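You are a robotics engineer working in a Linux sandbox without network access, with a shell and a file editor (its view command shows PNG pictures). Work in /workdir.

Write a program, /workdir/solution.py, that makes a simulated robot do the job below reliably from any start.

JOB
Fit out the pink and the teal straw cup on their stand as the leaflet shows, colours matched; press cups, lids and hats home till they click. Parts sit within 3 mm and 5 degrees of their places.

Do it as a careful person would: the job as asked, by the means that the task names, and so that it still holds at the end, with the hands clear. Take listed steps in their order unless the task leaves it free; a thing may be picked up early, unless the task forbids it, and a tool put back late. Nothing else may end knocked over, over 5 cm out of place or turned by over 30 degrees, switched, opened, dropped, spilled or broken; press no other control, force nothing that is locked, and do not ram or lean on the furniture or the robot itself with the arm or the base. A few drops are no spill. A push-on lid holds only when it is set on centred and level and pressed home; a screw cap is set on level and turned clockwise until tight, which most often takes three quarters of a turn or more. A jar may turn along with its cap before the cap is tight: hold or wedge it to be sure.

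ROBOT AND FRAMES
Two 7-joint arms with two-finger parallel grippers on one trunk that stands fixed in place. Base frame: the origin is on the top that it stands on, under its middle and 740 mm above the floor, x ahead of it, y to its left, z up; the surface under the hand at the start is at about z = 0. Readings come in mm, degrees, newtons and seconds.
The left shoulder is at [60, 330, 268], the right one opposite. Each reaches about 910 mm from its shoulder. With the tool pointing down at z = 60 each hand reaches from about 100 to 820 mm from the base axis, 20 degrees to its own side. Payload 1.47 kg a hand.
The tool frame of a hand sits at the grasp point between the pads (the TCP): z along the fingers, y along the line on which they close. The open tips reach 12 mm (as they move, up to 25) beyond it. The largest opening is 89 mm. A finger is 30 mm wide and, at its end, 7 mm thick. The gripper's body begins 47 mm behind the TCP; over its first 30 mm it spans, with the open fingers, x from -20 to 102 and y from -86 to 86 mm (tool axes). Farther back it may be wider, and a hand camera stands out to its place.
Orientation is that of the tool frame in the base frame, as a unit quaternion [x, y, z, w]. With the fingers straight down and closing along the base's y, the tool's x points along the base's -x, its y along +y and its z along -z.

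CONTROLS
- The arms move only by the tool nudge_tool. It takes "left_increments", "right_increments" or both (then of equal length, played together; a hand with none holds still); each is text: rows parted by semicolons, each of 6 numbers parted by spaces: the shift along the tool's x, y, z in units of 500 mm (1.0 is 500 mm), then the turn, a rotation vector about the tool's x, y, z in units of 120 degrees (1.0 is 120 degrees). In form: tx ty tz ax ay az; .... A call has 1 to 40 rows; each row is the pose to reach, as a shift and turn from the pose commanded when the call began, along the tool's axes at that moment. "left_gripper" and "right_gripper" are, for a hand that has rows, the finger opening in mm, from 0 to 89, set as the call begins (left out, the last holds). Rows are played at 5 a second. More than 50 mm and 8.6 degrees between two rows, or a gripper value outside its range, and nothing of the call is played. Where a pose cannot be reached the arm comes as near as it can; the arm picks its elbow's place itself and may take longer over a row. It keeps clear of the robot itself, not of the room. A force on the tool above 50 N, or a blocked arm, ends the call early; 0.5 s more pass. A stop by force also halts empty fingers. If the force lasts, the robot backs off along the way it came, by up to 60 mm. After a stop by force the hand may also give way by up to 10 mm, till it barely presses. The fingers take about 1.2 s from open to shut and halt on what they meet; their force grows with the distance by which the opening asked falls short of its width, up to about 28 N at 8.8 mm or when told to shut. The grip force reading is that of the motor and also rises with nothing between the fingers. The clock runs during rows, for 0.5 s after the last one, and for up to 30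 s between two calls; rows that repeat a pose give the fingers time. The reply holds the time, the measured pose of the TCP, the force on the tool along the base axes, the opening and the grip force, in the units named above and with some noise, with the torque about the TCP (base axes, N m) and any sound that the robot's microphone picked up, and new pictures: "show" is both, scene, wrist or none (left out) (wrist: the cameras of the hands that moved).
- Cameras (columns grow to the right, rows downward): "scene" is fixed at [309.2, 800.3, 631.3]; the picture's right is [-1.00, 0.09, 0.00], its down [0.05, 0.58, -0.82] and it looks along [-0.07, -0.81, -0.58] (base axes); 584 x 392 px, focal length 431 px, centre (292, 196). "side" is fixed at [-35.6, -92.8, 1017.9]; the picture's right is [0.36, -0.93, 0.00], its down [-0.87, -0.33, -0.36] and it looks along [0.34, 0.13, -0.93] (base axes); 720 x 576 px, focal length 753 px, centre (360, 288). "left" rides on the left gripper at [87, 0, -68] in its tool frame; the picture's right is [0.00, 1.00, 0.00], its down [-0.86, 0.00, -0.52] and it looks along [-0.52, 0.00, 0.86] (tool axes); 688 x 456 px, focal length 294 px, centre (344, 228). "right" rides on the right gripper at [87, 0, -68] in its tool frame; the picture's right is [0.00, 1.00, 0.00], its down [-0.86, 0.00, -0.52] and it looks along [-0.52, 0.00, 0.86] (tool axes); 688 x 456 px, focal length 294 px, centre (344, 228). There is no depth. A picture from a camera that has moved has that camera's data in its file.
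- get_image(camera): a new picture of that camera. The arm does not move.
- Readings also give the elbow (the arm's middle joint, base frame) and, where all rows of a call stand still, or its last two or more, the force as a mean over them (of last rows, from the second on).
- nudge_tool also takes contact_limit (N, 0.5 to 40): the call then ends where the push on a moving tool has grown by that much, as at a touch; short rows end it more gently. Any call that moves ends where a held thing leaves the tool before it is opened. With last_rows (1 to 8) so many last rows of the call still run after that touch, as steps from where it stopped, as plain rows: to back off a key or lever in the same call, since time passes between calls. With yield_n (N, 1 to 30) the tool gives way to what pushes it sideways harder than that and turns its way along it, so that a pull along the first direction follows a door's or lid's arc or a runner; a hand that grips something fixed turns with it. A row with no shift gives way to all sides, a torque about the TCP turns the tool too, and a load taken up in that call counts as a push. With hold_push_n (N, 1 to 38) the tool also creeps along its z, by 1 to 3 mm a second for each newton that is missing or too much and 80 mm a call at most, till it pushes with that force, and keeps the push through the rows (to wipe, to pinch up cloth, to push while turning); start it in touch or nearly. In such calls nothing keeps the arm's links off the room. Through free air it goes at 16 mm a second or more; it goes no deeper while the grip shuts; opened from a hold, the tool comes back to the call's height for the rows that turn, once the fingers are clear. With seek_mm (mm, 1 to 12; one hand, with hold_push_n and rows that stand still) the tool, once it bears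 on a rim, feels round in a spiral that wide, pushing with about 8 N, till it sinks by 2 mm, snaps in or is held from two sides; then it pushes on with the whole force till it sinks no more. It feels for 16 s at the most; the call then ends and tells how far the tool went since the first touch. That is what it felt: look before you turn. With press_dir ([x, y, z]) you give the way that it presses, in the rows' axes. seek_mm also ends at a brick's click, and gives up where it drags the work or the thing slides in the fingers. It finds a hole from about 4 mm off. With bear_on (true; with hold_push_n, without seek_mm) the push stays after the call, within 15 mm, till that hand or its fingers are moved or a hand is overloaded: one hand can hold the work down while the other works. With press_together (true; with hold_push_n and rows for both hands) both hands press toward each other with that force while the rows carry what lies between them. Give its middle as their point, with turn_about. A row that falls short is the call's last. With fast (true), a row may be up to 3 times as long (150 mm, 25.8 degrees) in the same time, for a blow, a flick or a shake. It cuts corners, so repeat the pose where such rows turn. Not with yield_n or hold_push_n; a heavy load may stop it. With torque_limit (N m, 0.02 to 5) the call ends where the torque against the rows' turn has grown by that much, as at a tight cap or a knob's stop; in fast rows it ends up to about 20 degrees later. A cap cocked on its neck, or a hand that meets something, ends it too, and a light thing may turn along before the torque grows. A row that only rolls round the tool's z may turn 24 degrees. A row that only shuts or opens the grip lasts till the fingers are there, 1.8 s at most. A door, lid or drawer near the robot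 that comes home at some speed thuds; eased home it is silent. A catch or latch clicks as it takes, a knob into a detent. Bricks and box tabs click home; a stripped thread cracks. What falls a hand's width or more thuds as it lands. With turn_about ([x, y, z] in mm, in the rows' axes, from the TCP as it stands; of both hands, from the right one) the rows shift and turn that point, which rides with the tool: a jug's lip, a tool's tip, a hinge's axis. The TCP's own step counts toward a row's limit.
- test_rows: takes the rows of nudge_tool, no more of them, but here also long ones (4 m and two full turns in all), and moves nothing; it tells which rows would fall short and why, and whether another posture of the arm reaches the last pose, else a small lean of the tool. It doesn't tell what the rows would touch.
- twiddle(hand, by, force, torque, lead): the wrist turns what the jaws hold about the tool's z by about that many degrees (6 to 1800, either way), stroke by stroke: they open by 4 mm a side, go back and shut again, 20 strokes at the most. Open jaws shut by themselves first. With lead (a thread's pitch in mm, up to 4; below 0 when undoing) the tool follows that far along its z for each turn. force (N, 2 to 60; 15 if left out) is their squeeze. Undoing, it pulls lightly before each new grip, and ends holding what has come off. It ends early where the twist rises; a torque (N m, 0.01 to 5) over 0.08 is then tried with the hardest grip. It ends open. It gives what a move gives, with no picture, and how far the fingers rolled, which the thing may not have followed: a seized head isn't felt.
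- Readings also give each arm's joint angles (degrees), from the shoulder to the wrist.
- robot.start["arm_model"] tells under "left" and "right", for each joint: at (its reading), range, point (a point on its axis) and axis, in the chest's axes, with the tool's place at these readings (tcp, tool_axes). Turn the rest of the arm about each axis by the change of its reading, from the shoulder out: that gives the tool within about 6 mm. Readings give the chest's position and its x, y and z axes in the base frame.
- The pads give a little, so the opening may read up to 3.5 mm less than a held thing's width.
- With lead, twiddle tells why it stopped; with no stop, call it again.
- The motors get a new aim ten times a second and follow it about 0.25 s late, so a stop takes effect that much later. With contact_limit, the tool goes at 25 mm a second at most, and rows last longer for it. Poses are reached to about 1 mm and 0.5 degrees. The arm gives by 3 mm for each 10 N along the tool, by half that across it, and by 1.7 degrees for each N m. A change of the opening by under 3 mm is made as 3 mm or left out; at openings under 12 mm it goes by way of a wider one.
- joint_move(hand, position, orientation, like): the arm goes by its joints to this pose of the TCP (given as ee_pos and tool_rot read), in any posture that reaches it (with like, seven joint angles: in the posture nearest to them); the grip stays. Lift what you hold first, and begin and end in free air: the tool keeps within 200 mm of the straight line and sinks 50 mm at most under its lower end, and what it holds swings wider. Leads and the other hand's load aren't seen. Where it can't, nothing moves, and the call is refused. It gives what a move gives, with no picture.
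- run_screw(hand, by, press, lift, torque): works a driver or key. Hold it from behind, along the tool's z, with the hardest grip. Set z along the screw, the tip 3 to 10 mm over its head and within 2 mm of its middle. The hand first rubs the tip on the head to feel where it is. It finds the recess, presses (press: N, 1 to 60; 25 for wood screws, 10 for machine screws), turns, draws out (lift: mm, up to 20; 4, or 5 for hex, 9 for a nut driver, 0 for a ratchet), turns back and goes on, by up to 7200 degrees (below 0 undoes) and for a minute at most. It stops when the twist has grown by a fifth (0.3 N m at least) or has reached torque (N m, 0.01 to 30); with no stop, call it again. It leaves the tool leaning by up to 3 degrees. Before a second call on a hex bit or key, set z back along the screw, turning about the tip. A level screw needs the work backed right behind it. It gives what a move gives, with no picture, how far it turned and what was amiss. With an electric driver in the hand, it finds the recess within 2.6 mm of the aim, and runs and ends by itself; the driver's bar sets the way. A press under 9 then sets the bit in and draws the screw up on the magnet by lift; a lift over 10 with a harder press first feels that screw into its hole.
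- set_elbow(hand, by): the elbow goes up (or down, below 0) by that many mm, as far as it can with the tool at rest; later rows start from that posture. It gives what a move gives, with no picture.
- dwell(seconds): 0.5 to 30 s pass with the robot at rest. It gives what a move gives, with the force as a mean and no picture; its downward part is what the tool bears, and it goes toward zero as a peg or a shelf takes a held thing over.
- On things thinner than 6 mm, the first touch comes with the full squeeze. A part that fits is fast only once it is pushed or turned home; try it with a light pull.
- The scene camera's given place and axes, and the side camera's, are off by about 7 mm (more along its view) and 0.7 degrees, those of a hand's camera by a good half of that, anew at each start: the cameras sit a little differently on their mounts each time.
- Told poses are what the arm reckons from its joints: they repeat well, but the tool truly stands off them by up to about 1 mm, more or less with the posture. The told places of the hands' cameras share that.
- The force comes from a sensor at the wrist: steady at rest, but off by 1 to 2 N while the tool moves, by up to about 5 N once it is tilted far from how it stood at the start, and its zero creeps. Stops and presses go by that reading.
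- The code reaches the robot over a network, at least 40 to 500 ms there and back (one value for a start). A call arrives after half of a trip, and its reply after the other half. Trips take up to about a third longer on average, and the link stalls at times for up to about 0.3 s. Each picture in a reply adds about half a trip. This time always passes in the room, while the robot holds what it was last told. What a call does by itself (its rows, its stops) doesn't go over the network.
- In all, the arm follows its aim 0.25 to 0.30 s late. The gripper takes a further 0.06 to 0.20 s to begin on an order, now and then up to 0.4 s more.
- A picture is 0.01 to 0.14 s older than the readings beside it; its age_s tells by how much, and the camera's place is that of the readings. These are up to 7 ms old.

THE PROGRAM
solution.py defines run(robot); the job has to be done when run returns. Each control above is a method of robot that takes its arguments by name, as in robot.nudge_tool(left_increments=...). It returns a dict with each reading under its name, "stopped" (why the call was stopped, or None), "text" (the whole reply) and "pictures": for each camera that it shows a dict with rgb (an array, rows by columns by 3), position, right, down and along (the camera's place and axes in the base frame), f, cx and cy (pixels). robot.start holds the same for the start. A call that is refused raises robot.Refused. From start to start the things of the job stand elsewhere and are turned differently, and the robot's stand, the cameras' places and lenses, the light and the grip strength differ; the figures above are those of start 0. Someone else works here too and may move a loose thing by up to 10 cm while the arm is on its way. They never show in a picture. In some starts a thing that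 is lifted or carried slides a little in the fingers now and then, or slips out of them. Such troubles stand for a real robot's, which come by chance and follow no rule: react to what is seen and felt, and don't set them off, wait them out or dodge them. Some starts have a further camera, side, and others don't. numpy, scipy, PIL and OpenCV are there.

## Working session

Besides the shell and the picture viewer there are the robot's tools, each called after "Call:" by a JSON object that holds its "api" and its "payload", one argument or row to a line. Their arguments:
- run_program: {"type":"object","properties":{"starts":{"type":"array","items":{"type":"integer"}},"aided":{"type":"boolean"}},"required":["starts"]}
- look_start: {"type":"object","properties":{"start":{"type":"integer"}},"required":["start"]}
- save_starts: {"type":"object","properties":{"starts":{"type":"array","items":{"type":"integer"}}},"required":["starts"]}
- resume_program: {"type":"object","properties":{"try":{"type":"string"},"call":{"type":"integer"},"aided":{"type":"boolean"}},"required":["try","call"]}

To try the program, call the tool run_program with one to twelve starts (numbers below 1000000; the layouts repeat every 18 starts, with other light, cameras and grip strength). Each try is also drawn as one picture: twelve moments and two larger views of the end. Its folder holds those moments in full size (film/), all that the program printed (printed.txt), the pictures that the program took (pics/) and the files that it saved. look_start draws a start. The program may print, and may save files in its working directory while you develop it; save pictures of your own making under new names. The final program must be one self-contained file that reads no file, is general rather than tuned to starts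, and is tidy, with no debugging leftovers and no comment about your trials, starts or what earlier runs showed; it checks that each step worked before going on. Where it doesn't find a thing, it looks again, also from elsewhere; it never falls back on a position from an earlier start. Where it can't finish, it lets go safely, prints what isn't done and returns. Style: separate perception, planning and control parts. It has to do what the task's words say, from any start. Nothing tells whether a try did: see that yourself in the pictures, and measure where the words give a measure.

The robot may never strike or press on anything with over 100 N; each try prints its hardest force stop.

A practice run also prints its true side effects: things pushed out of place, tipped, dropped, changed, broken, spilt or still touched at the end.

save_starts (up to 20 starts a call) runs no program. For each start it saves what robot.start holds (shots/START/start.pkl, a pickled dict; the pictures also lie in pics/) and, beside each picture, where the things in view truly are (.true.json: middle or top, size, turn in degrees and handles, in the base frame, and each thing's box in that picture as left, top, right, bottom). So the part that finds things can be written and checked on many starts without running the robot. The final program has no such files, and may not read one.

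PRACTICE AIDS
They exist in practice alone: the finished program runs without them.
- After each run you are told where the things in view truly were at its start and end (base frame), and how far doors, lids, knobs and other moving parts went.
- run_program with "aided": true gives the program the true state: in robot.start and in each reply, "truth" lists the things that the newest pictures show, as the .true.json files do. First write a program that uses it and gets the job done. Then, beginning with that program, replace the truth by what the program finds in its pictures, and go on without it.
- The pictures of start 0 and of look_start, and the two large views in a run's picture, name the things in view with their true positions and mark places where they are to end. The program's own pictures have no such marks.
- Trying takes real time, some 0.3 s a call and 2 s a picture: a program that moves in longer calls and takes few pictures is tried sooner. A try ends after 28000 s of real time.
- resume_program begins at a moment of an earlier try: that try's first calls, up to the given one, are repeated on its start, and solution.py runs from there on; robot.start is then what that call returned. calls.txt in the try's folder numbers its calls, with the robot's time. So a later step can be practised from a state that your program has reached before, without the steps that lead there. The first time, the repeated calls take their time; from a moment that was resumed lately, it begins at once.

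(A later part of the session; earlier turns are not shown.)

```bash
cd /workdir && cat src/00_head.py src/10_geometry.py src/20_parts.py src/25_robot.py src/30_world.py
```

```text
"""Fits out the pink and the teal straw cup on their stand.

Sections: geometry, models, perception, planning, control, the job.
Lengths are in mm, forces in N, angles in radians unless a name says degrees.
A pose is a 4 x 4 matrix in the base frame.
"""
from copy import copy
from dataclasses import dataclass, field, replace
from functools import lru_cache
from itertools import cycle, islice, product

import cv2
import numpy as np
from scipy import ndimage
from scipy.sparse import csgraph
from scipy.spatial import cKDTree
from scipy.spatial.transform import Rotation


# =====================================================================================
# Geometry
# =====================================================================================

X, Y, Z = np.eye(3)


def unit(vectors):
    vectors = np.asarray(vectors, float)
    return vectors / np.maximum(np.linalg.norm(vectors, axis=-1, keepdims=True), 1e-12)


def pose_of(rotation=np.eye(3), position=(0, 0, 0)):
    rotation, position = np.asarray(rotation, float), np.asarray(position, float)
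    pose = np.zeros(np.broadcast_shapes(rotation.shape[:-2], position.shape[:-1]) + (4, 4))
    pose[..., :3, :3], pose[..., :3, 3], pose[..., 3, 3] = rotation, position, 1
    return pose


def shift(x=0.0, y=0.0, z=0.0):
    return pose_of(position=(x, y, z))


def turn(axis, degrees):
    """The pose or poses that turn about an axis through the origin."""
    vectors = np.multiply.outer(np.radians(degrees), unit(axis))
    return pose_of(Rotation.from_rotvec(vectors).as_matrix())


def inverse(pose):
    back = np.swapaxes(pose[..., :3, :3], -1, -2)
    return pose_of(back, -(back @ pose[..., :3, 3:])[..., 0])


def apply(pose, points):
    """Points (n x 3) carried by a pose, or by each of several poses."""
    return np.asarray(points) @ np.swapaxes(pose[..., :3, :3], -1, -2) + pose[..., None, :3, 3]


def moved(pose, offset):
    """The pose shifted along the base axes."""
    return pose_of(pose[..., :3, :3], pose[..., :3, 3] + offset)


def twisted(pose, twist):
    """The pose shifted and turned about its own origin, both along the base axes."""
    spin = Rotation.from_rotvec(twist[3:]) * Rotation.from_matrix(pose[:3, :3])
    return pose_of(spin.as_matrix(), pose[:3, 3] + twist[:3])


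def twist_between(start, end):
    spin = end[..., :3, :3] @ np.swapaxes(start[..., :3, :3], -1, -2)
    return np.concatenate([end[..., :3, 3] - start[..., :3, 3],
                           Rotation.from_matrix(spin).as_rotvec()], axis=-1)


def line_between(start, end, step, step_degrees=8.0):
    """Evenly spaced poses after start, up to and including end."""
    twist = twist_between(start, end)
    count = int(max(1, np.ceil(np.linalg.norm(twist[:3]) / step),
                    np.ceil(np.degrees(np.linalg.norm(twist[3:])) / step_degrees)))
    return np.array([twisted(start, twist * k / count) for k in range(1, count + 1)])


def nearest_on(path, pose):
    """The pose on a path, straight from pose to pose, that lies nearest to the given one."""
    poses = np.vstack([line_between(start, end, 0.1) for start, end in zip(path, path[1:])])
    return poses[np.linalg.norm(poses[:, :3, 3] - pose[:3, 3], axis=1).argmin()]


def degrees_between(first, second):
    return np.degrees(np.arccos(np.clip(np.sum(unit(first) * unit(second), axis=-1), -1, 1)))


def aligned(pose, axis, pivot=(0, 0, 0)):
    """The pose turned about a point of its own, the shortest way, till its z lies along axis."""
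    spin = unit(np.cross(pose[:3, 2], axis)) * np.radians(degrees_between(pose[:3, 2], axis))
    return twisted(pose @ shift(*pivot), np.r_[0, 0, 0, spin]) @ inverse(shift(*pivot))


def level_y(pose):
    """The pose turned about its z till its y is level; an upright one then heads along x."""
    axis = pose[:3, 2]
    level = np.cross(Z, axis) if abs(axis[2]) < 0.998 else np.cross(axis, X)
    return pose_of(np.array([np.cross(unit(level), axis), unit(level), axis]).T, pose[:3, 3])


def heading(pose):
    """The direction of a pose's x axis seen from above, in degrees."""
    return np.degrees(np.arctan2(pose[1, 0], pose[0, 0]))


def wrapped(degrees, period=360.0):
    return (degrees + period / 2) % period - period / 2


def ramp(values, zero, one):
    return np.clip((values - zero) / (one - zero), 0, 1)


class Outline:
    """Distance to a line of corners in a plane; below zero inside a closed one."""

    def __init__(self, corners, closed=True):
        corners = np.asarray(corners, float)
        self.cell = max(0.25, np.ptp(corners, axis=0).min() / 150)
        self.low, self.high = corners.min(0) - 8, corners.max(0) + 8
        axes = [np.arange(a, b + 2 * self.cell, self.cell) for a, b in zip(self.low, self.high)]
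        grid = np.stack(np.meshgrid(*axes, indexing='ij'), -1)
        self.table = np.full(grid.shape[:2], np.inf)
        inside = np.zeros(grid.shape[:2], bool)
        ends = np.roll(corners, -1, 0) if closed else corners[1:]
        for a, b in zip(corners, ends):
            along = np.clip((grid - a) @ (b - a) / ((b - a) @ (b - a)), 0, 1)
            gap = np.linalg.norm(grid - a - along[..., None] * (b - a), axis=-1)
            self.table = np.minimum(self.table, gap)
            if closed and a[1] != b[1]:
                crossing = a[0] + (grid[..., 1] - a[1]) * (b[0] - a[0]) / (b[1] - a[1])
                spanned = (a[1] > grid[..., 1]) != (b[1] > grid[..., 1])
                inside ^= spanned & (grid[..., 0] < crossing)
        self.table[inside] *= -1

    def distance(self, u, v):
        near_u = np.clip(u, self.low[0], self.high[0])
        near_v = np.clip(v, self.low[1], self.high[1])
        index = [(near_u - self.low[0]) / self.cell, (near_v - self.low[1]) / self.cell]
        return (ndimage.map_coordinates(self.table, index, order=1)
                + np.hypot(u - near_u, v - near_v))


# Each solid gives distance(points) and a skin: a grid of vertices, whose rows are closed
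# loops, with the material of each band between two rows.

class Lathe:
    """A solid of revolution about z, from (radius, height, material of the next band)."""

    def __init__(self, profile, centre=(0, 0, 0), sides=48):
        section = np.array([corner[:2] for corner in profile], float)
        self.centre = np.array(centre, float)
        self.outline = Outline(section - [7, 0] * (section[:, :1] == 0))
        section = np.vstack([section, section[:1]])
        angles = np.linspace(0, 2 * np.pi, sides, endpoint=False)
        self.skin = self.centre + np.stack([np.outer(section[:, 0], np.cos(angles)),
                                            np.outer(section[:, 0], np.sin(angles)),
                                            np.outer(section[:, 1], np.ones(sides))], -1)
        self.materials = [corner[2] for corner in profile]

    def distance(self, points):
        x, y, z = (points - self.centre).T
        return self.outline.distance(np.hypot(x, y), z)


class Prism:
    """An anticlockwise polygon drawn out along z."""

    def __init__(self, corners, bottom, top, material):
        self.outline, self.bottom, self.top = Outline(corners), bottom, top
        corners = np.asarray(corners, float)
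        middle = corners.mean(0) + 1e-3 * (corners - corners.mean(0))
        rows = [(middle, bottom), (corners, bottom), (corners, top), (middle, top)]
        self.skin = np.array([np.c_[loop, np.full(len(loop), z)] for loop, z in rows])
        self.materials = [material] * 3

    def distance(self, points):
        side = self.outline.distance(points[:, 0], points[:, 1])
        end = np.maximum(self.bottom - points[:, 2], points[:, 2] - self.top)
        return (np.hypot(np.maximum(side, 0), np.maximum(end, 0))
                + np.minimum(np.maximum(side, end), 0))


class Rod:
    """A round rod along a line of (x, z) corners in the plane y = 0."""

    def __init__(self, corners, radius, material, sides=24):
        self.outline, self.radius = Outline(corners, closed=False), radius
        spine = np.insert(np.asarray(corners, float), 1, 0, axis=1)
        across = np.cross(Y, unit(np.gradient(spine, axis=0)))
        angles = np.linspace(0, 2 * np.pi, sides, endpoint=False)[:, None]
        self.skin = spine[:, None] + radius * (across[:, None] * np.cos(angles)
                                               + Y * np.sin(angles))
        self.materials = [material] * (len(spine) - 1)

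    def distance(self, points):
        in_plane = self.outline.distance(points[:, 0], points[:, 2])
        return np.hypot(in_plane, points[:, 1]) - self.radius


def cylinder(radius, bottom, top, material, centre=(0, 0, 0)):
    corners = [(0, bottom), (radius, bottom), (radius, top), (0, top)]
    return Lathe([(*corner, material) for corner in corners], centre)


def tube(inner, outer, bottom, top, material, centre=(0, 0, 0), sides=48):
    corners = [(inner, bottom), (outer, bottom), (outer, top), (inner, top)]
    return Lathe([(*corner, material) for corner in corners], centre, sides)


def block(x_range, y_range, z_range, material):
    (x0, x1), (y0, y1) = x_range, y_range
    return Prism([(x0, y0), (x1, y0), (x1, y1), (x0, y1)], *z_range, material)


@dataclass
class Edges:
    """Sample points on the edges of a skin, with the two faces that meet at each."""
    point: np.ndarray
    tangent: np.ndarray
    normals: np.ndarray
    inward: np.ndarray
    materials: np.ndarray


def skin_edges(solid, spacing):
    skin, materials = solid.skin, solid.materials
    following = np.roll(skin, -1, axis=1)
    centres = (skin[:-1] + skin[1:] + following[:-1] + following[1:]) / 4
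    normals = np.cross(following[1:] - skin[:-1], skin[1:] - following[:-1])
    real = np.linalg.norm(normals, axis=-1) > 1e-6
    normals = unit(normals)
    if isinstance(solid, Prism):
        normals[0], normals[2] = -Z, Z
    bands, sides = real.shape
    closed = np.allclose(skin[0], skin[-1])
    found = []
    for band, side in product(range(bands), range(sides)):
        face = (band, side)
        neighbours = [((band, side - 1), skin[band + 1, side])]
        if band or closed:
            neighbours.append(((band - 1, side), following[band, side]))
        for other, end in neighbours:
            start = skin[band, side]
            alike = materials[band] == materials[other[0]]
            flat = abs(normals[face] @ normals[other]) > 0.99999
            if not (real[face] and real[other]) or (flat and alike):
                continue
            count = int(np.ceil(np.linalg.norm(end - start) / spacing))
            for share in (np.arange(count) + 0.5) / max(count, 1):
                point = start + share * (end - start)
                found.append((point, end - start, (normals[face], normals[other]),
                              (centres[face] - point, centres[other] - point),
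                              (materials[band], materials[other[0]])))
    return found


class Shape:
    """A rigid body made of solids."""

    def __init__(self, *solids, spacing=3.0):
        self.solids = solids
        vertices = np.vstack([solid.skin.reshape(-1, 3) for solid in solids])
        self.low, self.high = vertices.min(0), vertices.max(0)
        self.middle = (self.low + self.high) / 2
        self.corners = np.array(list(product(*zip(self.low, self.high))))
        self.reach = np.linalg.norm(vertices - self.middle, axis=1).max()
        columns = zip(*(edge for solid in solids for edge in skin_edges(solid, spacing)))
        self.edges = Edges(*map(np.array, columns))
        self.edges.tangent = unit(self.edges.tangent)

    def distance(self, points):
        return np.min([solid.distance(points) for solid in self.solids], axis=0)

    def surface(self, spacing, materials=None):
        """Points on the surface, about one to each cube of that size."""
        points = self.edges.point
        if materials is not None:
            points = points[np.isin(self.edges.materials, materials).all(1)]
        return points[np.unique(np.floor(points / spacing), axis=0, return_index=True)[1]]


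# =====================================================================================
# Models. A part's origin is the middle of its underside, its z axis points up when fitted.
# =====================================================================================

PAINT, WHITE, STEEL, GLITTER, WOOD, BLACK, PINK, TEAL, HOLLOW = range(9)
COLOUR_NAMES = {PINK: 'pink', TEAL: 'teal'}


def made_of(material, *corners):
    return [(*corner, material) for corner in corners]


def snowflake_outline():
    half_arm = [(9.1, 1.7), (13.05, 1.7), (16.35, 5.65), (17.7, 4.4), (15.4, 1.7), (20.9, 1.7)]
    arm = [(x, -y) for x, y in half_arm] + half_arm[::-1] + [(8.03, 4.64)]
    return np.vstack([apply(turn(Z, 60 * k), np.c_[arm, np.zeros(len(arm))])[:, :2]
                      for k in range(6)])


def handle(side):
    spine = [(28, 52), (45.3, 51.5), (51.7, 45), (52.2, 32), (51.8, 18.3), (43.2, 5), (41.5, 2.5)]
    return Rod([(side * x, z) for x, z in spine], 4.2, PAINT)


BOOT = Shape(Lathe(made_of(PAINT, (0, 0), (29, 0), (29.9, 25.8), (28.2, 25.8), (27.3, 5.0),
                           (0, 5.0))))
CUP = Shape(Lathe(made_of(STEEL, (0, 0)) + made_of(GLITTER, (26.8, 0))
                  + made_of(STEEL, (26.8, 96.3), (23.9, 96.4), (23.9, 114.8))
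                  + made_of(HOLLOW, (22.2, 114.8), (22.2, 9.6), (0, 9.6))))
FILLED_CUP = cylinder(23.9, 0, 114.8, STEEL)
HANDLES = Shape(tube(24.85, 28.95, 46.1, 57, PAINT), handle(1), handle(-1))
LID = Shape(Lathe(made_of(PAINT, (4.5, 0), (21.5, 0), (21.5, 7.6), (28.4, 7.6), (28.4, 16.2),
                          (26.8, 17.9), (6.2, 17.9), (4.5, 14))))
STRAW = Shape(Lathe(made_of(WHITE, (0, 0), (2.8, 0), (3.75, 5)) + made_of(PAINT, (3.75, 12))
                    + made_of(BLACK, (3.75, 165), (0, 165)), sides=24))
CHARM = Shape(Prism(snowflake_outline(), 0, 7.8, WHITE), spacing=1.5)
HAT = Shape(Lathe(made_of(WHITE, (4.9, 0), (9.55, 0), (9.55, 6.2))
                  + made_of(PAINT, (8.65, 6.2), (8.5, 10), (7.8, 14), (6.55, 17.3), (4.4, 20.1))
                  + made_of(WHITE, (1.9, 21.4), (3.15, 22.8), (3.5, 24.5), (2.9, 26.3),
                            (1.5, 27.5), (0, 27.9))
                  + made_of(PAINT, (0, 10), (4.3, 10)), sides=32), spacing=1.5)

STAND_TOP = 15.5
SEAT_OFFSETS = {PINK: -68.0, TEAL: 68.0}
STAND = Shape(block((-119.8, 119.8), (-54.8, 54.8), (0, STAND_TOP), WHITE),
              *(tube(31.35, 34.85, STAND_TOP, 25, colour, (x, 0, 0))
                for colour, x in SEAT_OFFSETS.items()))
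BOARD_TOP, LID_TOP = 8.0, 145.7
LID_RIM = 12.6   # The middle of a lid's flange.


def parts_board(side):
    """A board with a post for the handles, a holder for the straw and a peg for the charm."""
    post = made_of(WOOD, (0, 8), (16, 8), (16, 54), (28, 54), (28, 58), (22.3, 58), (22.3, 63),
                   (0, 63))
    return Shape(block((-124.6, 124.6), (-124.6, 124.6), (0, BOARD_TOP), WOOD),
                 Lathe(post, (85, 50 * side, 0)), tube(4.6, 12, 8, 50, WOOD, (90, -90 * side, 0)),
                 cylinder(7, 8, 17, WOOD, (-90, 0, 0)))


BOARDS = {PINK: parts_board(1), TEAL: parts_board(-1)}

LEAFLET_LEAN = 62.0
LEAFLET = Shape(block((0, 300), (-210, 210), (-1, 0), WHITE), spacing=6.0)


@dataclass(eq=False)
class Pinch:
    """A stretch of a part, along the z axis of a frame on it, that the pads can close on from
    these azimuths. It touches each pad along two lines if it has a spread. A makeshift one
    only serves to move the part as it lies."""
    width: float
    bottom: float
    top: float
    azimuths: tuple = tuple(range(0, 360, 15))
    frame: np.ndarray = field(default_factory=shift)
    cost: float = 0.0
    spread: float = 0.0
    makeshift: bool = False


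@dataclass(frozen=True)
class Purchase:
    """Where the finger tips go to press a part home: the height on the part, and the opening.
    If they grip, that is the width which they close on."""
    height: float
    opening: float
    grips: bool


@dataclass(eq=False)
class Kind:
    """A kind of thing. rests are the tilts about x that it may lie at, each with the height
    of its lowest point; period is the turn about z after which it looks the same, 0 if any.
    A part goes onto its mate. Its seat is its height over the stand's top when it is fitted,
    entry how far it travels from the mouth of its fit to there. One that clicks has a purchase."""
    name: str
    shape: Shape
    rests: tuple
    period: float = 0.0
    pinches: tuple = ()
    mate: str = None
    seat: float = 0.0
    entry: float = 0.0
    purchase: Purchase = None


LOOSE = 4.0   # Between the table and the top of a board.
PARTS = (
    Kind('boot', BOOT, ((0, LOOSE), (90, LOOSE), (180, LOOSE)), 0, (Pinch(59.6, 12, 25.8),),
         'stand', seat=0.5, entry=9.0),
    Kind('cup', CUP, ((0, LOOSE), (90, LOOSE)), 0, (Pinch(53.6, 40, 96),),
         'boot', seat=5.4, entry=21.0, purchase=Purchase(98, 47.8, grips=True)),
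    Kind('handles', HANDLES, ((0, 8), (58, LOOSE), (180, LOOSE)), 180,
         (Pinch(57.9, 46.1, 57, (0, 180)),
          Pinch(57.9, 46.1, 57, (-40, -25, 25, 40, 140, 155, 205, 220), cost=1.5),
          *(Pinch(8.4, 19, 44, (-90, 0, 90, 180), shift(x), cost=6) for x in (-52, 52))),
         'cup', seat=56.2, entry=18.0),
    Kind('lid', LID, ((0, LOOSE), (90, LOOSE), (180, LOOSE)), 0, (Pinch(56.8, 7.6, 16.2),),
         'cup', seat=112.3, entry=7.6, purchase=Purchase(17.9, 30, grips=False)),
    Kind('straw', STRAW, ((0, 8), (90, LOOSE)), 0,
         (Pinch(8, 128, 165), Pinch(8, 55, 105, cost=4)),
         'lid', seat=15.0, entry=115.0),
    Kind('charm', CHARM, ((0, 17), (0, LOOSE)), 60,
         (Pinch(37.9, 0, 7.8, tuple(range(0, 360, 60)), spread=9),
          Pinch(41.8, 0, 7.8, tuple(range(30, 360, 60)), cost=5)),
         'straw', seat=130.2, entry=50.0),
    Kind('hat', HAT, ((0, LOOSE), (70, LOOSE), (106, LOOSE)), 0, (Pinch(19, 0, 6.2),),
         'straw', seat=169.7, entry=10.0, purchase=Purchase(-2, 19, grips=True)))
KINDS = {kind.name: kind for kind in (*PARTS, Kind('stand', STAND, ((0, 0),), 360),
                                      Kind('board', BOARDS[PINK], ((0, 0),), 90))}

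# The robot. Its hand is described in the tool frame, as spheres (x, y, z, radius).

FULL_OPENING = 89.0
PAD_HALF_WIDTH, PAD_LENGTH = 14.5, 36.0
CAMERA_MOUNT = pose_of(np.array([Y, unit([-0.8558, 0, -0.5173]), unit([-0.5173, 0, 0.8558])]).T,
                       (87, 0, -68))
PALM_SPHERES = np.array([
    (4, -30, -70, 24), (4, 0, -70, 24), (4, 30, -70, 24), (0, -22, -105, 33), (0, 22, -105, 33),
    (0, -12, -140, 38), (0, 12, -140, 38), (0, 0, -175, 46), (-44, 0, -102, 27),
    (52, 0, -113, 10), (68, 0, -102, 10), (90, 0, -82, 23)])
FOOT_SPHERES = np.array([(0, 0, 60, 84), (0, 0, 150, 72), (0, 0, 216, 63)])   # Under a shoulder.
MAST_SPHERES = np.array([(55, 0, 70, 42), (0, 0, 45, 55), (-60, 0, 70, 45)]
                        + [(10 - 0.25 * z, 0, z, 28) for z in range(120, 700, 40)]
                        + [(-100, 0, 780, 75)])

OPEN_FINGER_TIPS = Shape(*(block(x_range, sorted(side * np.array(y_range)), z_range, BLACK)
                           for side in (1, -1) for x_range, y_range, z_range in
                           [((-13.9, 15.5), (44.4, 46.5), (-22, 9.5)),
                            ((-14.2, 15.8), (46.5, 51.6), (-7, 8.9))]), spacing=1.0)


def tip_depth(opening):
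    """How far the finger tips reach beyond the TCP; they swing forward as they shut."""
    return np.sqrt(55.0 ** 2 - (opening / 2 - 9.0) ** 2) - 30.0


def finger_spheres(opening):
    pad, tip = opening / 2, tip_depth(opening)
    plate = [(x, pad + 3.5, tip - back, 3.5)
             for x in (-12, -6, 0, 6, 12) for back in (3.5, 10, 17, 25, 34)]
    corners = [(x, pad + y, tip - 1, 1) for x in (-14, 14) for y in (1, 6)]
    links = [(0, pad + 8, tip - back, 7) for back in (17, 26, 35)]
    links += [(0, pad + 13, tip - 47, 14), (0, pad + 27, tip - 60, 13),
              (0, 43 + 0.39 * opening, -42 - 0.32 * opening, 13)]
    one = np.array(plate + corners + links)
    return np.vstack([one, one * [1, -1, 1, 1]])


def hand_spheres(opening):
    return np.vstack([finger_spheres(opening), PALM_SPHERES])


def coarse_hand(opening):
    pad, tip = opening / 2, tip_depth(opening)
    one = np.array([(0, pad + 4, tip - 14, 21), (0, pad + 17, tip - 49, 27),
                    finger_spheres(opening)[-1] * [1, -1, 1, 1]])
    return np.vstack([one, one * [1, -1, 1, 1], PALM_SPHERES])


def carried(pose, spheres):
    return np.c_[apply(pose, spheres[:, :3]), spheres[:, 3]]


class Chain:
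    """The kinematics of one arm. Postures are arrays of seven joint angles."""

    def __init__(self, model, chest, side):
        self.side = side
        self.rest = np.radians(model['at'])
        self.low, self.high = np.radians(model['range']).T
        self.points = np.array(model['point']) + chest
        self.axes = unit(model['axis'])
        self.rest_tool = pose_of(Rotation.from_matrix(np.transpose(model['tool_axes'])).as_matrix(),
                                 np.add(model['tcp'], chest))
        self.cross = np.cross(np.eye(3), self.axes[:, None])
        self.owners, self.spheres = self.link_spheres()

    def link_spheres(self):
        """Spheres round the links at the rest posture, and the link that carries each."""
        _, shoulder, upper, elbow, wrist, _, flange = self.points
        outward = 1 if self.side == 'left' else -1
        across_shoulder, across_elbow, across_wrist = self.axes[1::2] * outward
        up, ahead = unit(upper - shoulder), -self.axes[4] * outward
        back = -self.rest_tool[:3, 2]
        spheres = [(0, shoulder - Z * drop, 52) for drop in (220, 160, 100, 50)]
        spheres += [(1, shoulder - across_shoulder * off, 50) for off in (0, 70)]
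        spheres += [(2, shoulder + up * 70 - across_shoulder * 60, 48),
                    (2, shoulder + up * 130, 58), (3, shoulder + up * 190, 52),
                    (3, (shoulder + up * 200 + elbow) / 2, 52)]
        spheres += [(4, elbow + across_elbow * off, 53) for off in (0, 40, 78)]
        spheres += [(4, (elbow + wrist - ahead * 270) / 2 + across_elbow * 70, 45),
                    (4, wrist - ahead * 270 + across_elbow * 40, 45),
                    (4, wrist - ahead * 240, 46), (5, wrist - ahead * 175, 46),
                    (5, wrist - ahead * 115 + across_wrist * 45, 38),
                    (5, wrist - ahead * 55 + across_wrist * 72, 38),
                    (5, wrist + across_wrist * 70, 42), (6, wrist - across_wrist * 15, 46)]
        spheres += [(6, flange + back * off, 44) for off in (55, 100, 125)]
        return (np.array([link for link, _, _ in spheres]),
                np.array([(*centre, radius) for _, centre, radius in spheres]))

    def links(self, postures):
        """How each link has moved from the rest posture: n x 8 poses."""
        change = (np.atleast_2d(postures) - self.rest)[..., None, None]
        spin = (np.eye(3) + np.sin(change) * self.cross
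                + (1 - np.cos(change)) * (self.cross @ self.cross))
        joints = pose_of(spin, self.points - (spin @ self.points[..., None])[..., 0])
        links = [np.broadcast_to(np.eye(4), joints[:, 0].shape)]
        for joint in range(7):
            links.append(links[-1] @ joints[:, joint])
        return np.stack(links, 1)

    def tool(self, postures):
        return self.links(postures)[:, 7] @ self.rest_tool

    def sphere_centres(self, links):
        carriers = links[:, self.owners]
        return (carriers[..., :3, :3] @ self.spheres[:, :3, None])[..., 0] + carriers[..., :3, 3]

    def solve(self, postures, targets, rounds, hold_swivel=False):
        """Damped least squares from the postures; also how far each misses its target."""
        postures = np.array(postures, float)
        lever = np.r_[np.ones(3), np.full(3, 250.0)]
        for step in range(rounds + 1):
            links = self.links(postures)
            tool = links[:, 7] @ self.rest_tool
            error = twist_between(tool, targets) * lever
            miss = np.linalg.norm(error, axis=1)
            if step == rounds or miss.max() < 0.02:
                return postures, miss
            axes = (links[:, :7, :3, :3] @ self.axes[..., None])[..., 0]
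            points = (links[:, :7, :3, :3] @ self.points[..., None])[..., 0] + links[:, :7, :3, 3]
            rates = np.concatenate([np.cross(axes, tool[:, None, :3, 3] - points), axes], -1) * lever
            if hold_swivel:
                rates[:, 2] = 0
            damping = (4 + 0.15 * miss[:, None, None] ** 2) * np.eye(6)
            push = np.linalg.solve(np.swapaxes(rates, 1, 2) @ rates + damping, error[..., None])
            postures += (rates @ push)[..., 0]

    def solutions(self, targets, swivels):
        """Postures for each target (targets x seeds x 7), and which of them are valid."""
        wrists = [(0, 75), (80, 60), (-80, 60), (150, 50), (0, -45)]
        seeds = np.radians([(0, -10, swivel, 120, roll, pitch, 0)
                            for swivel, (roll, pitch) in product(swivels, wrists)])
        postures = np.tile(seeds, (len(targets), 1))
        goals = np.repeat(targets, len(seeds), axis=0)
        offset = goals[:, :3, 3] - 250 * goals[:, :3, 2] - self.points[0]
        postures[:, 0] = (np.arctan2(offset[:, 1], offset[:, 0]) * self.axes[0, 2]
                          - postures[:, 2])
        tool = self.tool(postures)
        roll = np.arctan2(np.sum(goals[:, :3, 0] * tool[:, :3, 1], 1),
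                          np.sum(goals[:, :3, 0] * tool[:, :3, 0], 1))
        postures[:, 6] = roll * np.sign(self.axes[6] @ self.rest_tool[:3, 2])
        postures, miss = self.solve(postures, goals, 22, hold_swivel=True)
        postures = np.radians(wrapped(np.degrees(postures)))
        valid = (miss < 0.3) & (self.joint_room(postures) > np.radians(4))
        return postures.reshape(len(targets), -1, 7), valid.reshape(len(targets), -1)

    def joint_room(self, postures):
        return np.minimum(postures - self.low, self.high - postures).min(-1)


@dataclass(eq=False)
class Thing:
    """A rigid thing in the room. While it is held, grip is its pose in the tool frame."""
    name: str
    shape: Shape
    pose: np.ndarray
    colour: int = None
    grip: np.ndarray = None

    def distance(self, points):
        return self.shape.distance(apply(inverse(self.pose), points))

    @property
    def middle(self):
        return apply(self.pose, [self.shape.middle])[0]


FAR = 50.0


@dataclass
class World:
    """The things on the table, and the free room round them. Hands travel above
    safe_height, which clears whatever may stand there unseen."""
    things: list = field(default_factory=list)
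    safe_height: float = 190.0
    right_wall: float = -485.0
    front_wall: float = 690.0
    shelf: tuple = (455.0, 650.0)

    def named(self, name):
        return [thing for thing in self.things if thing.name == name]

    def gaps(self, centres, radii=0.0, skip=()):
        """From spheres to the nearest thing or wall, up to FAR."""
        flat = centres.reshape(-1, 3)
        x, y, z = flat.T
        distances = np.minimum.reduce([
            z, y - self.right_wall, self.front_wall - x,
            np.maximum(self.shelf[0] - x, self.shelf[1] - z),
            np.broadcast_to(FAR + radii, centres.shape[:-1]).ravel()])
        for thing in self.things:
            if thing in skip or thing.grip is not None:
                continue
            corners = apply(thing.pose, thing.shape.corners)
            outside = np.maximum(corners.min(0) - flat, flat - corners.max(0))
            near = np.flatnonzero((outside < np.maximum(distances, 0)[:, None]).all(1))
            if len(near):
                distances[near] = np.minimum(distances[near], thing.distance(flat[near]))
        return distances.reshape(centres.shape[:-1]) - radii
```

```bash
cd /workdir && cat src/47_tracking.py src/50_planning.py
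```

```text
# =====================================================================================
# Perception: keeping track of things
# =====================================================================================

STRAW_PIVOT = Z * 110   # Where a fitted straw passes through the lid.


def steady(thing):
    """A thing that seems to rest nearly on an end or on its side does so exactly."""
    axis = thing.pose[:3, 2]
    for rest in (Z, -Z, unit(axis * [1, 1, 0])):
        if thing.name != 'straw' and degrees_between(axis, rest) < 3:
            thing.pose = aligned(thing.pose, rest, thing.shape.middle)


def resting_belief(thing):
    if thing.name in ('stand', 'board'):
        return belief(thing, 3, 0.3, 0.05, 2)
    upright = abs(thing.pose[2, 2]) > 0.999
    yaw = 0.1 if upright and not KINDS[thing.name].period else 6
    return belief(thing, 3, 0.3 if upright else 0.8, 0.15 if upright else 2, yaw,
                  pivot=thing.shape.middle)


def still_there(thing, views, things, least=FIRM_SUPPORT):
    """Whether the views show a thing about where it was, None if they cannot tell.
    If they show it well, its pose is brought up to date."""
    views = views_of(thing.middle, views, 3)
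    if not views:
        return None
    others, trial = [each for each in things if each is not thing], replace(thing)
    found = fit_widely(resting_belief(trial), reversals(trial), views, others)
    if found.refutes(GOOD_SUPPORT):
        trial = replace(thing)
        found = fit_widely(resting_belief(trial), ring_of(5), views, others)
    note('still', thing, trial, found)  #DEV
    if found.count < ENOUGH_EDGES:
        return None
    if found.support > FIRM_SUPPORT:
        thing.pose = trial.pose
    return not found.refutes(least)


def pad_contact(grip, pinch):
    """The point of a held part that lies between the middles of the pads."""
    middle = apply(inverse(grip @ pinch.frame), [Z * (tip_depth(pinch.width) - 12)])[0]
    return apply(pinch.frame, [Z * np.clip(middle[2], pinch.bottom, pinch.top)])[0]


def width_between_pads(part, tool, opening):
    """How far apart a part at its pose would keep the pads."""
    x, y, z = apply(inverse(tool) @ part.pose, part.shape.edges.point).T
    tip = tip_depth(opening)
    between = y[(np.abs(x) < PAD_HALF_WIDTH + 1) & (z < tip + 1) & (z > tip - PAD_LENGTH)]
    return np.ptp(between) if len(between) else 0.0


def held_belief(part, tool, pinch):
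    """The pads fix a held part across themselves; along them it may have slid and turned."""
    return belief(part, (2, 0.5), 2, (0.7, 3), 0.7, tool[:3, :3], pad_contact(part.grip, pinch),
                  spin=3 if KINDS[part.name].period else 0)


def follow_slide(part, tool, opening, pinch, views, things):
    """Finds a held part in the fingers, also if it has slid there."""
    others = [each for each in things if each is not part]
    pivot = tool @ shift(*apply(part.grip, [pad_contact(part.grip, pinch)])[0])
    lean, best = min(11, 400 / part.shape.reach), None
    favour = 1.04 if len(views) > 1 else 1.25
    for leans in ((0,), (-lean, lean), lean * np.array([-4, -3, -2, 2, 3, 4])):
        trial = replace(part)
        motions = [pivot @ shift(aside, 0, deeper) @ turn(Y, degrees) @ inverse(pivot)
                   for aside, deeper, degrees in product((-6, 0, 6), (-6, 0, 6, 12), leans)]
        found = fit_widely(held_belief(trial, tool, pinch), motions + reversals(trial), views,
                           others, favour,
                           lambda slid: width_between_pads(slid, tool, opening) > opening - 1.2)
        if best is None or found.merit > favour * best[0].merit:
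            best = found, trial.pose
        if best[0].support > 0.55:
            break
    note('held', _tw(part.pose, best[1]), best[0], _true(trial))  #DEV
    if best[0].support > FIRM_SUPPORT:
        part.pose, part.grip = best[1], inverse(tool) @ best[1]


def stack_beliefs(stack):
    """Beliefs in the things that carry the next part. stack maps names to the stand and to the
    parts fitted on one of its seats."""
    beliefs = [belief(stack['stand'], 1.5, 0.3, 0.05, 1)]
    column = [stack[name] for name in ('boot', 'cup', 'lid') if name in stack]
    if column:
        beliefs.append(replace(belief(column[0], 1.5, 0.3, 0.1, 0.1), riders=column[1:]))
    if 'straw' in stack:
        upright = replace(stack['straw'], pose=aligned(stack['straw'].pose, Z, STRAW_PIVOT))
        beliefs.append(replace(belief(upright, 0.6, 0.3, 1.0, 0.1, pivot=STRAW_PIVOT),
                               thing=stack['straw']))
    return beliefs


def follow_stack(stack, views, things):
    """Finds the fitted parts again, which have some play, and aligns the views with them."""
    square_up(stack)
    for expected in stack_beliefs(stack)[1:]:
        fit_widely(expected, ring_of(2.2), views, things)
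    fit(stack_beliefs(stack), views, things, keep_shifts=True)


def see_together(part, tool, opening, pinch, stack, views, things):
    """Finds a held part and the stack under it; whether the views bear both out."""
    follow_stack(stack, views, things)
    follow_slide(part, tool, opening, pinch, views, things)
    before = part.pose  #DEV
    fits = fit([held_belief(part, tool, pinch), *stack_beliefs(stack)], views, things, (3, 2, 1.5))
    note_lineup(part, before, stack, fits)  #DEV
    part.grip = inverse(tool) @ part.pose
    return not any(each.refutes(0.25) for each in fits)


def find_fitted(part, views, things):
    """Finds a part near the place where it was fitted; its fit."""
    kind = KINDS[part.name]
    expected = belief(part, 1.5, 2, 0.8, 3 if kind.period else 0.1,
                      pivot=STRAW_PIVOT * (kind.name == 'straw'))
    return fit_widely(expected, [shift(z=3), shift(z=6), *ring_of(2), *ring_of(5, 8)], views, things)


def find_fallen_in(part, views, things):
    """Finds a part near its place, where it may have fallen turned any way; its fit."""
    centre = part.pose @ shift(*part.shape.middle)
    turns = centre @ turn(Z, np.arange(12, KINDS[part.name].period, 12)) @ inverse(centre)
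    if len(turns):
        fit_widely(belief(part, 1.5, 2, 0.8, 6), turns, views, things)
    return find_fitted(part, views, things)


def sits_right(part, place):
    mouth = shift(*STRAW_PIVOT * (part.name == 'straw'))
    error = twist_between(place @ mouth, part.pose @ mouth)
    return (np.linalg.norm(error[:2]) < 4.5 and error[2] < 4
            and np.degrees(np.abs(error[3:]).max()) < 4)


def square_up(stack):
    """Puts the fitted parts at the heights, and on the axes, that their fits allow."""
    stand = stack['stand']
    stand.pose = shift(*stand.pose[:2, 3]) @ turn(Z, heading(stand.pose))
    for name, part in stack.items():
        kind = KINDS[name]
        if name in ('cup', 'lid'):
            part.pose = moved(part.pose, stack[kind.mate].pose[:3, 3] - part.pose[:3, 3])
        if name == 'straw':
            part.pose = moved(part.pose, stack['lid'].middle - apply(part.pose, [STRAW_PIVOT])[0])
        elif name != 'hat':
            part.pose = aligned(part.pose, Z)
        if kind.mate:
            part.pose = moved(part.pose, Z * (STAND_TOP + kind.seat - part.pose[2, 3]))

# =====================================================================================
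# Planning
# =====================================================================================

SWIVELS = (0, 30, 60, -30)
DETOURS = np.array([(0, 0, 50), (0, 0, 110), (0, 0, 180), (-70, 0, 10), (-70, 0, 60), (80, 0, 60)])
RISKY = 20.0   # The cost of what will most likely fail.
JOINT_WEIGHTS = np.array([1.0, 1.0, 0.8, 0.8, 0.5, 0.5, 0.3])


class NoWay(Exception):
    """No safe motion was found for what was asked."""


@dataclass
class Way:
    """A posture up in free air, the tool pose straight under it, and the posture at the end."""
    posture: np.ndarray
    tool: np.ndarray
    last_posture: np.ndarray


def laden_spheres(opening, load=None):
    """Spheres round a hand and what it holds, in the tool frame."""
    spheres = hand_spheres(opening)
    spheres[-len(PALM_SPHERES):, 3] += 4
    if load is None:
        return spheres
    points = apply(load.grip, load.shape.surface(6.0))
    return np.vstack([spheres, np.c_[points, np.zeros(len(points))]])


def lowest(tools, spheres):
    return (apply(tools, spheres[:, :3])[..., 2] - spheres[:, 3]).min(-1)


def camera_tool(eye, target, roll):
    """The tool pose that puts the hand's camera at the eye, looking at the target."""
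    along = unit(np.subtract(target, eye))
    right = np.cross(along, Z) if along[2] > -0.9 else -Y + along * along[1]
    right = unit(right)
    camera = pose_of(np.array([right, np.cross(along, right), along]).T, eye)
    return camera @ turn(Z, roll) @ inverse(CAMERA_MOUNT)


class Planner:
    """Finds postures and routes that keep one arm, its hand and its load clear.
    It reckons with the given opening of the fingers, else with the present one."""

    def __init__(self, world, arm, other, opening=None):
        self.world, self.arm, self.other, self.opening = world, arm, other, opening
        self.random = np.random.default_rng(0)

    def hand_gaps(self, tools, spheres, skip=()):
        """The least distance from spheres in the tool frame to the things, for each tool pose."""
        return self.world.gaps(apply(tools, spheres[:, :3]), spheres[:, 3], skip).min(-1)

    def arm_gaps(self, postures):
        """The least distance from the arm to the things, the room and the rest of the robot."""
        chain = self.arm.chain
        links = chain.links(postures)
        centres, radii = chain.sphere_centres(links), chain.spheres[:, 3]
        free = chain.owners >= 1
        gaps = self.world.gaps(centres[:, free], radii[free]).min(1)
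        hand = coarse_hand(self.opening or self.arm.opening)
        centres = np.hstack([centres, apply(links[:, 7] @ chain.rest_tool, hand[:, :3])])
        radii, owners = np.r_[radii, hand[:, 3]], np.r_[chain.owners, np.full(len(hand), 7)]

        def least(moving, others, other_radii):
            apart = centres[:, moving, None] - others[..., None, :, :]
            apart = np.sqrt(np.einsum('...i,...i', apart, apart))
            return (apart - radii[moving, None] - other_radii).min((1, 2))

        fixed = np.vstack([MAST_SPHERES, self.other.room()])
        trunk, forearm = owners <= 3, owners == 4
        return np.min([gaps, least(owners >= 3, fixed[:, :3], fixed[:, 3]) - 10,
                       least(owners >= 6, centres[:, trunk], radii[trunk]),
                       least(owners >= 7, centres[:, forearm], radii[forearm])], axis=0)

    def postures(self, tools, near=None):
        """The best posture for each tool pose, and its cost, infinite where there is none."""
        near = self.arm.posture if near is None else near
        options, valid = self.arm.chain.solutions(tools, SWIVELS)
        costs = np.full(valid.shape, np.inf)
        if valid.any():
            found = options[valid]
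            gaps = self.arm_gaps(found)
            room = np.degrees(self.arm.chain.joint_room(found))
            wrist_not_bent_down = np.exp(-(np.degrees(found[:, 5]).clip(0) / 16) ** 2)
            cost = (6 * np.exp(-gaps / 15) + 6 * np.exp(-room / 8) + 3 * wrist_not_bent_down
                    + 0.3 * np.abs(found - near) @ JOINT_WEIGHTS + 0.4 * np.abs(found[:, 4]))
            costs[valid] = np.where(gaps > 12, cost, np.inf)
        rows, best = np.arange(len(tools)), costs.argmin(1)
        return options[rows, best], costs[rows, best] + RISKY * self.crowding(tools)

    def from_foot(self, points):
        """The level offsets of points from the foot of the arm."""
        return (points - self.arm.chain.points[0]) * [1, 1, 0]

    def crowding(self, tools, opening=None):
        """How likely the robot is to refuse its hand this near to the foot of the arm."""
        hand = hand_spheres(opening or self.opening or self.arm.opening)
        foot = FOOT_SPHERES[:, :3] + self.arm.chain.points[0] * [1, 1, 0]
        apart = np.linalg.norm(apply(tools, hand[:, :3])[:, :, None] - foot, axis=-1)
        return ramp((apart - hand[:, 3:] - FOOT_SPHERES[:, 3]).min((1, 2)), 9, -6)

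    def glide(self, posture, *tools):
        """The posture after straight tool moves through these poses, or None if unsafe."""
        chain, passed = self.arm.chain, [posture]
        for goal in tools:
            for tool in line_between(chain.tool(passed[-1])[0], goal, 25.0):
                reached, miss = chain.solve(passed[-1][None], tool[None], 6)
                if miss[0] > 0.5 or np.abs(reached[0] - passed[-1]).max() > np.radians(22):
                    return None
                passed.append(reached[0])
        passed = np.array(passed)
        if chain.joint_room(passed).min() < np.radians(3) or self.arm_gaps(passed).min() < 6:
            return None
        return passed[-1]

    def above(self, tool, spheres):
        """The pose over this one at which the hand may travel."""
        rise = max(0.0, self.world.safe_height + 25 - lowest(tool, spheres))
        return moved(tool, Z * rise)

    def way_down(self, posture, tools, spheres):
        """The way from the travelling height through these tool poses, or None. It ends in the
        given posture if that can be reached so, else it starts in the best one."""
        top = self.above(tools[0], spheres)
        gaps = self.hand_gaps(np.linspace(tools[0], top, 9), spheres)
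        if gaps.min() < min(gaps[0] - 1, 8):
            return None
        high = self.glide(posture, *tools[-2::-1], top)
        if high is None:
            (high,), (cost,) = self.postures(top[None])
            posture = self.glide(high, *tools) if np.isfinite(cost) else None
        return None if posture is None else Way(high, tools[0], posture)

    def viewpoints(self, tools, costs):
        """Yields ways to the best of these tool poses, first those that are easy to get to."""
        spheres = laden_spheres(self.arm.opening, self.arm.load)
        costs = np.where(self.hand_gaps(tools, spheres) > 20, costs, np.inf)
        order, hard = np.argsort(costs)[:np.isfinite(costs).sum()], []
        for first in range(0, min(len(order), 360), 60):
            batch = order[first:first + 60]
            postures, efforts = self.postures(tools[batch])
            folded_up = ramp(np.degrees(postures[:, 3]), 160, 175)
            totals = (efforts + costs[batch] + RISKY * folded_up
                      + 0.4 * np.abs(postures - self.arm.posture) @ JOINT_WEIGHTS)
            for best in np.argsort(totals)[:min(6, np.isfinite(totals).sum())]:
                way = self.way_down(postures[best], [tools[batch[best]]], spheres)
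                if way is not None and self.route(way.posture, spreads=(0,)):
                    yield way
                elif way is not None:
                    hard.append(way)
        yield from hard

    def overhead(self, eye, target):
        rolls = np.arange(-60, 61, 15)
        nearby = [(0, 0, 0), (-25, 0, 0), (25, 0, 0), (0, -30, 0), (0, 30, 0), (0, 0, 40)]
        tools = np.vstack([camera_tool(np.add(eye, off), target, 180 + rolls) for off in nearby])
        return self.viewpoints(tools, np.add.outer(np.linalg.norm(nearby, axis=1) / 15,
                                                  np.abs(rolls) / 50).ravel())

    def sidelong(self, target, other_eye, skip):
        """Ways to look from the side at a point and at what the other hand holds there,
        unlike the view from the other eye."""
        azimuths, rises, distances = np.array(list(product(
            np.radians(np.arange(0, 360, 15)), np.radians([22, 34, 48]), (200, 245, 300)))).T
        ways = np.c_[np.cos(rises) * np.cos(azimuths), np.cos(rises) * np.sin(azimuths),
                     np.sin(rises)]
        sights = target + ways[:, None] * np.arange(45, 200, 12)[:, None]
        robot = self.other.spheres()
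        gaps = np.minimum(self.world.gaps(sights, skip=skip).min(1),
                          (np.linalg.norm(sights[:, :, None] - robot[:, :3], axis=-1)
                           - robot[:, 3]).min((1, 2)))
        costs = 6 * np.exp(-np.maximum(gaps, -10) / 10) + (distances - 200) / 50 + rises
        other_way = unit(other_eye - target)
        costs += 3 * (ways @ other_way) ** 4 + 3 * (unit(ways[:, :2]) @ unit(other_way[:2])) ** 4
        costs += 1.5 * (1 - ways[:, 1] * np.sign(self.arm.chain.points[0, 1]))
        eyes, load = target + ways * distances[:, None], self.other.load
        if load is not None:
            points = apply(load.pose, self.random.choice(load.shape.edges.point, 60))
            costs += [9 * screened(points, eye, robot).mean() ** 2 for eye in eyes]
        rolls = np.array([0, 180, 135, 225, 90, 270])
        tools = np.vstack([camera_tool(eye, target, rolls) for eye in eyes])
        return self.viewpoints(tools, np.add.outer(costs, [0, 0, 0.3, 0.3, 0.5, 0.5]).ravel())

    def gaps(self, postures):
        tools = self.arm.chain.tool(postures)
        spheres = laden_spheres(self.arm.opening, self.arm.load)
        return np.min([self.arm_gaps(postures), self.hand_gaps(tools, spheres),
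                       lowest(tools, spheres) - self.world.safe_height], axis=0)

    def route(self, goal, spreads=(0, 10, 18, 28, 40)):
        """Postures to pass through, by joint moves, from the present one to the goal; none if
        there is no clear route. Detours are drawn at random, with these spreads in degrees."""
        chain, ends = self.arm.chain, np.array([self.arm.posture, goal])
        end_gaps = self.gaps(ends)
        nodes, needs = list(ends), list(np.minimum(end_gaps - 2, 20))
        direct = np.linspace(*ends, 3)
        offered = np.vstack([chain.solve(direct, moved(chain.tool(direct), detour), 12)[0]
                             for detour in DETOURS])
        seeds, blocked, free = offered, set(), set()
        for spread in spreads:
            if spread:
                first, second = seeds[self.random.integers(len(seeds), size=(2, 90))]
                offered = (first + self.random.random((90, 1)) * (second - first)
                           + np.radians(spread) * self.random.normal(size=(90, 7)))
            usable = (chain.joint_room(offered) > np.radians(4)) & (self.gaps(offered) > 20)
            nodes += list(offered[usable][:25])
            needs += [18.0] * (len(nodes) - len(needs))
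            path = self.search(np.array(nodes), needs, blocked, free)
            if path is not None:
                return [stop for a, b in zip(path, path[1:]) for stop in self.split(a, b)]
        return []

    def search(self, nodes, needs, blocked, free):
        """The shortest clear path from node 0 to node 1; edges are checked when wanted."""
        lengths = np.linalg.norm((nodes[:, None] - nodes) * JOINT_WEIGHTS, axis=-1) + 0.25
        for _ in range(60):
            for a, b in blocked:
                lengths[a, b] = lengths[b, a] = np.inf
            before = csgraph.dijkstra(lengths, indices=1, return_predecessors=True)[1]
            if before[0] < 0:
                return None
            path = [0]
            while path[-1] != 1:
                path.append(before[path[-1]])
            for a, b in zip(path, path[1:]):
                if (a, b) not in free and not self.edge_clear(nodes[[a, b]], needs[a], needs[b]):
                    blocked.add((a, b))
                    break
                free.add((a, b))
            else:
                return nodes[path]
        return None

    def edge_clear(self, ends, need_first, need_last):
        count = int(np.abs(ends[1] - ends[0]) @ (600, 600, 450, 450, 280, 280, 130) / 16) + 3
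        travel = np.linspace(0, 1, count)
        needs = np.min([need_first + 0.6 * np.arange(count), np.full(count, 18.0),
                        need_last + 0.6 * np.arange(count)[::-1]], axis=0)
        postures = ends[0] + travel[:, None] * (ends[1] - ends[0])
        coarse = slice(2, None, 5)
        return ((self.gaps(postures[coarse]) >= needs[coarse]).all()
                and (self.gaps(postures) >= needs).all())

    def split(self, start, end):
        """Cuts a joint move into pieces over which the tool stays near a straight line."""
        places = self.arm.chain.tool(np.linspace(start, end, 9))[:, :3, 3]
        bulge = np.linalg.norm(places - np.linspace(places[0], places[-1], 9), axis=1).max()
        sink = min(places[0, 2], places[-1, 2]) - places[:, 2].min()
        if bulge < 120 and sink < 30:
            return [end]
        middle = (start + end) / 2
        return self.split(start, middle) + self.split(middle, end)
```

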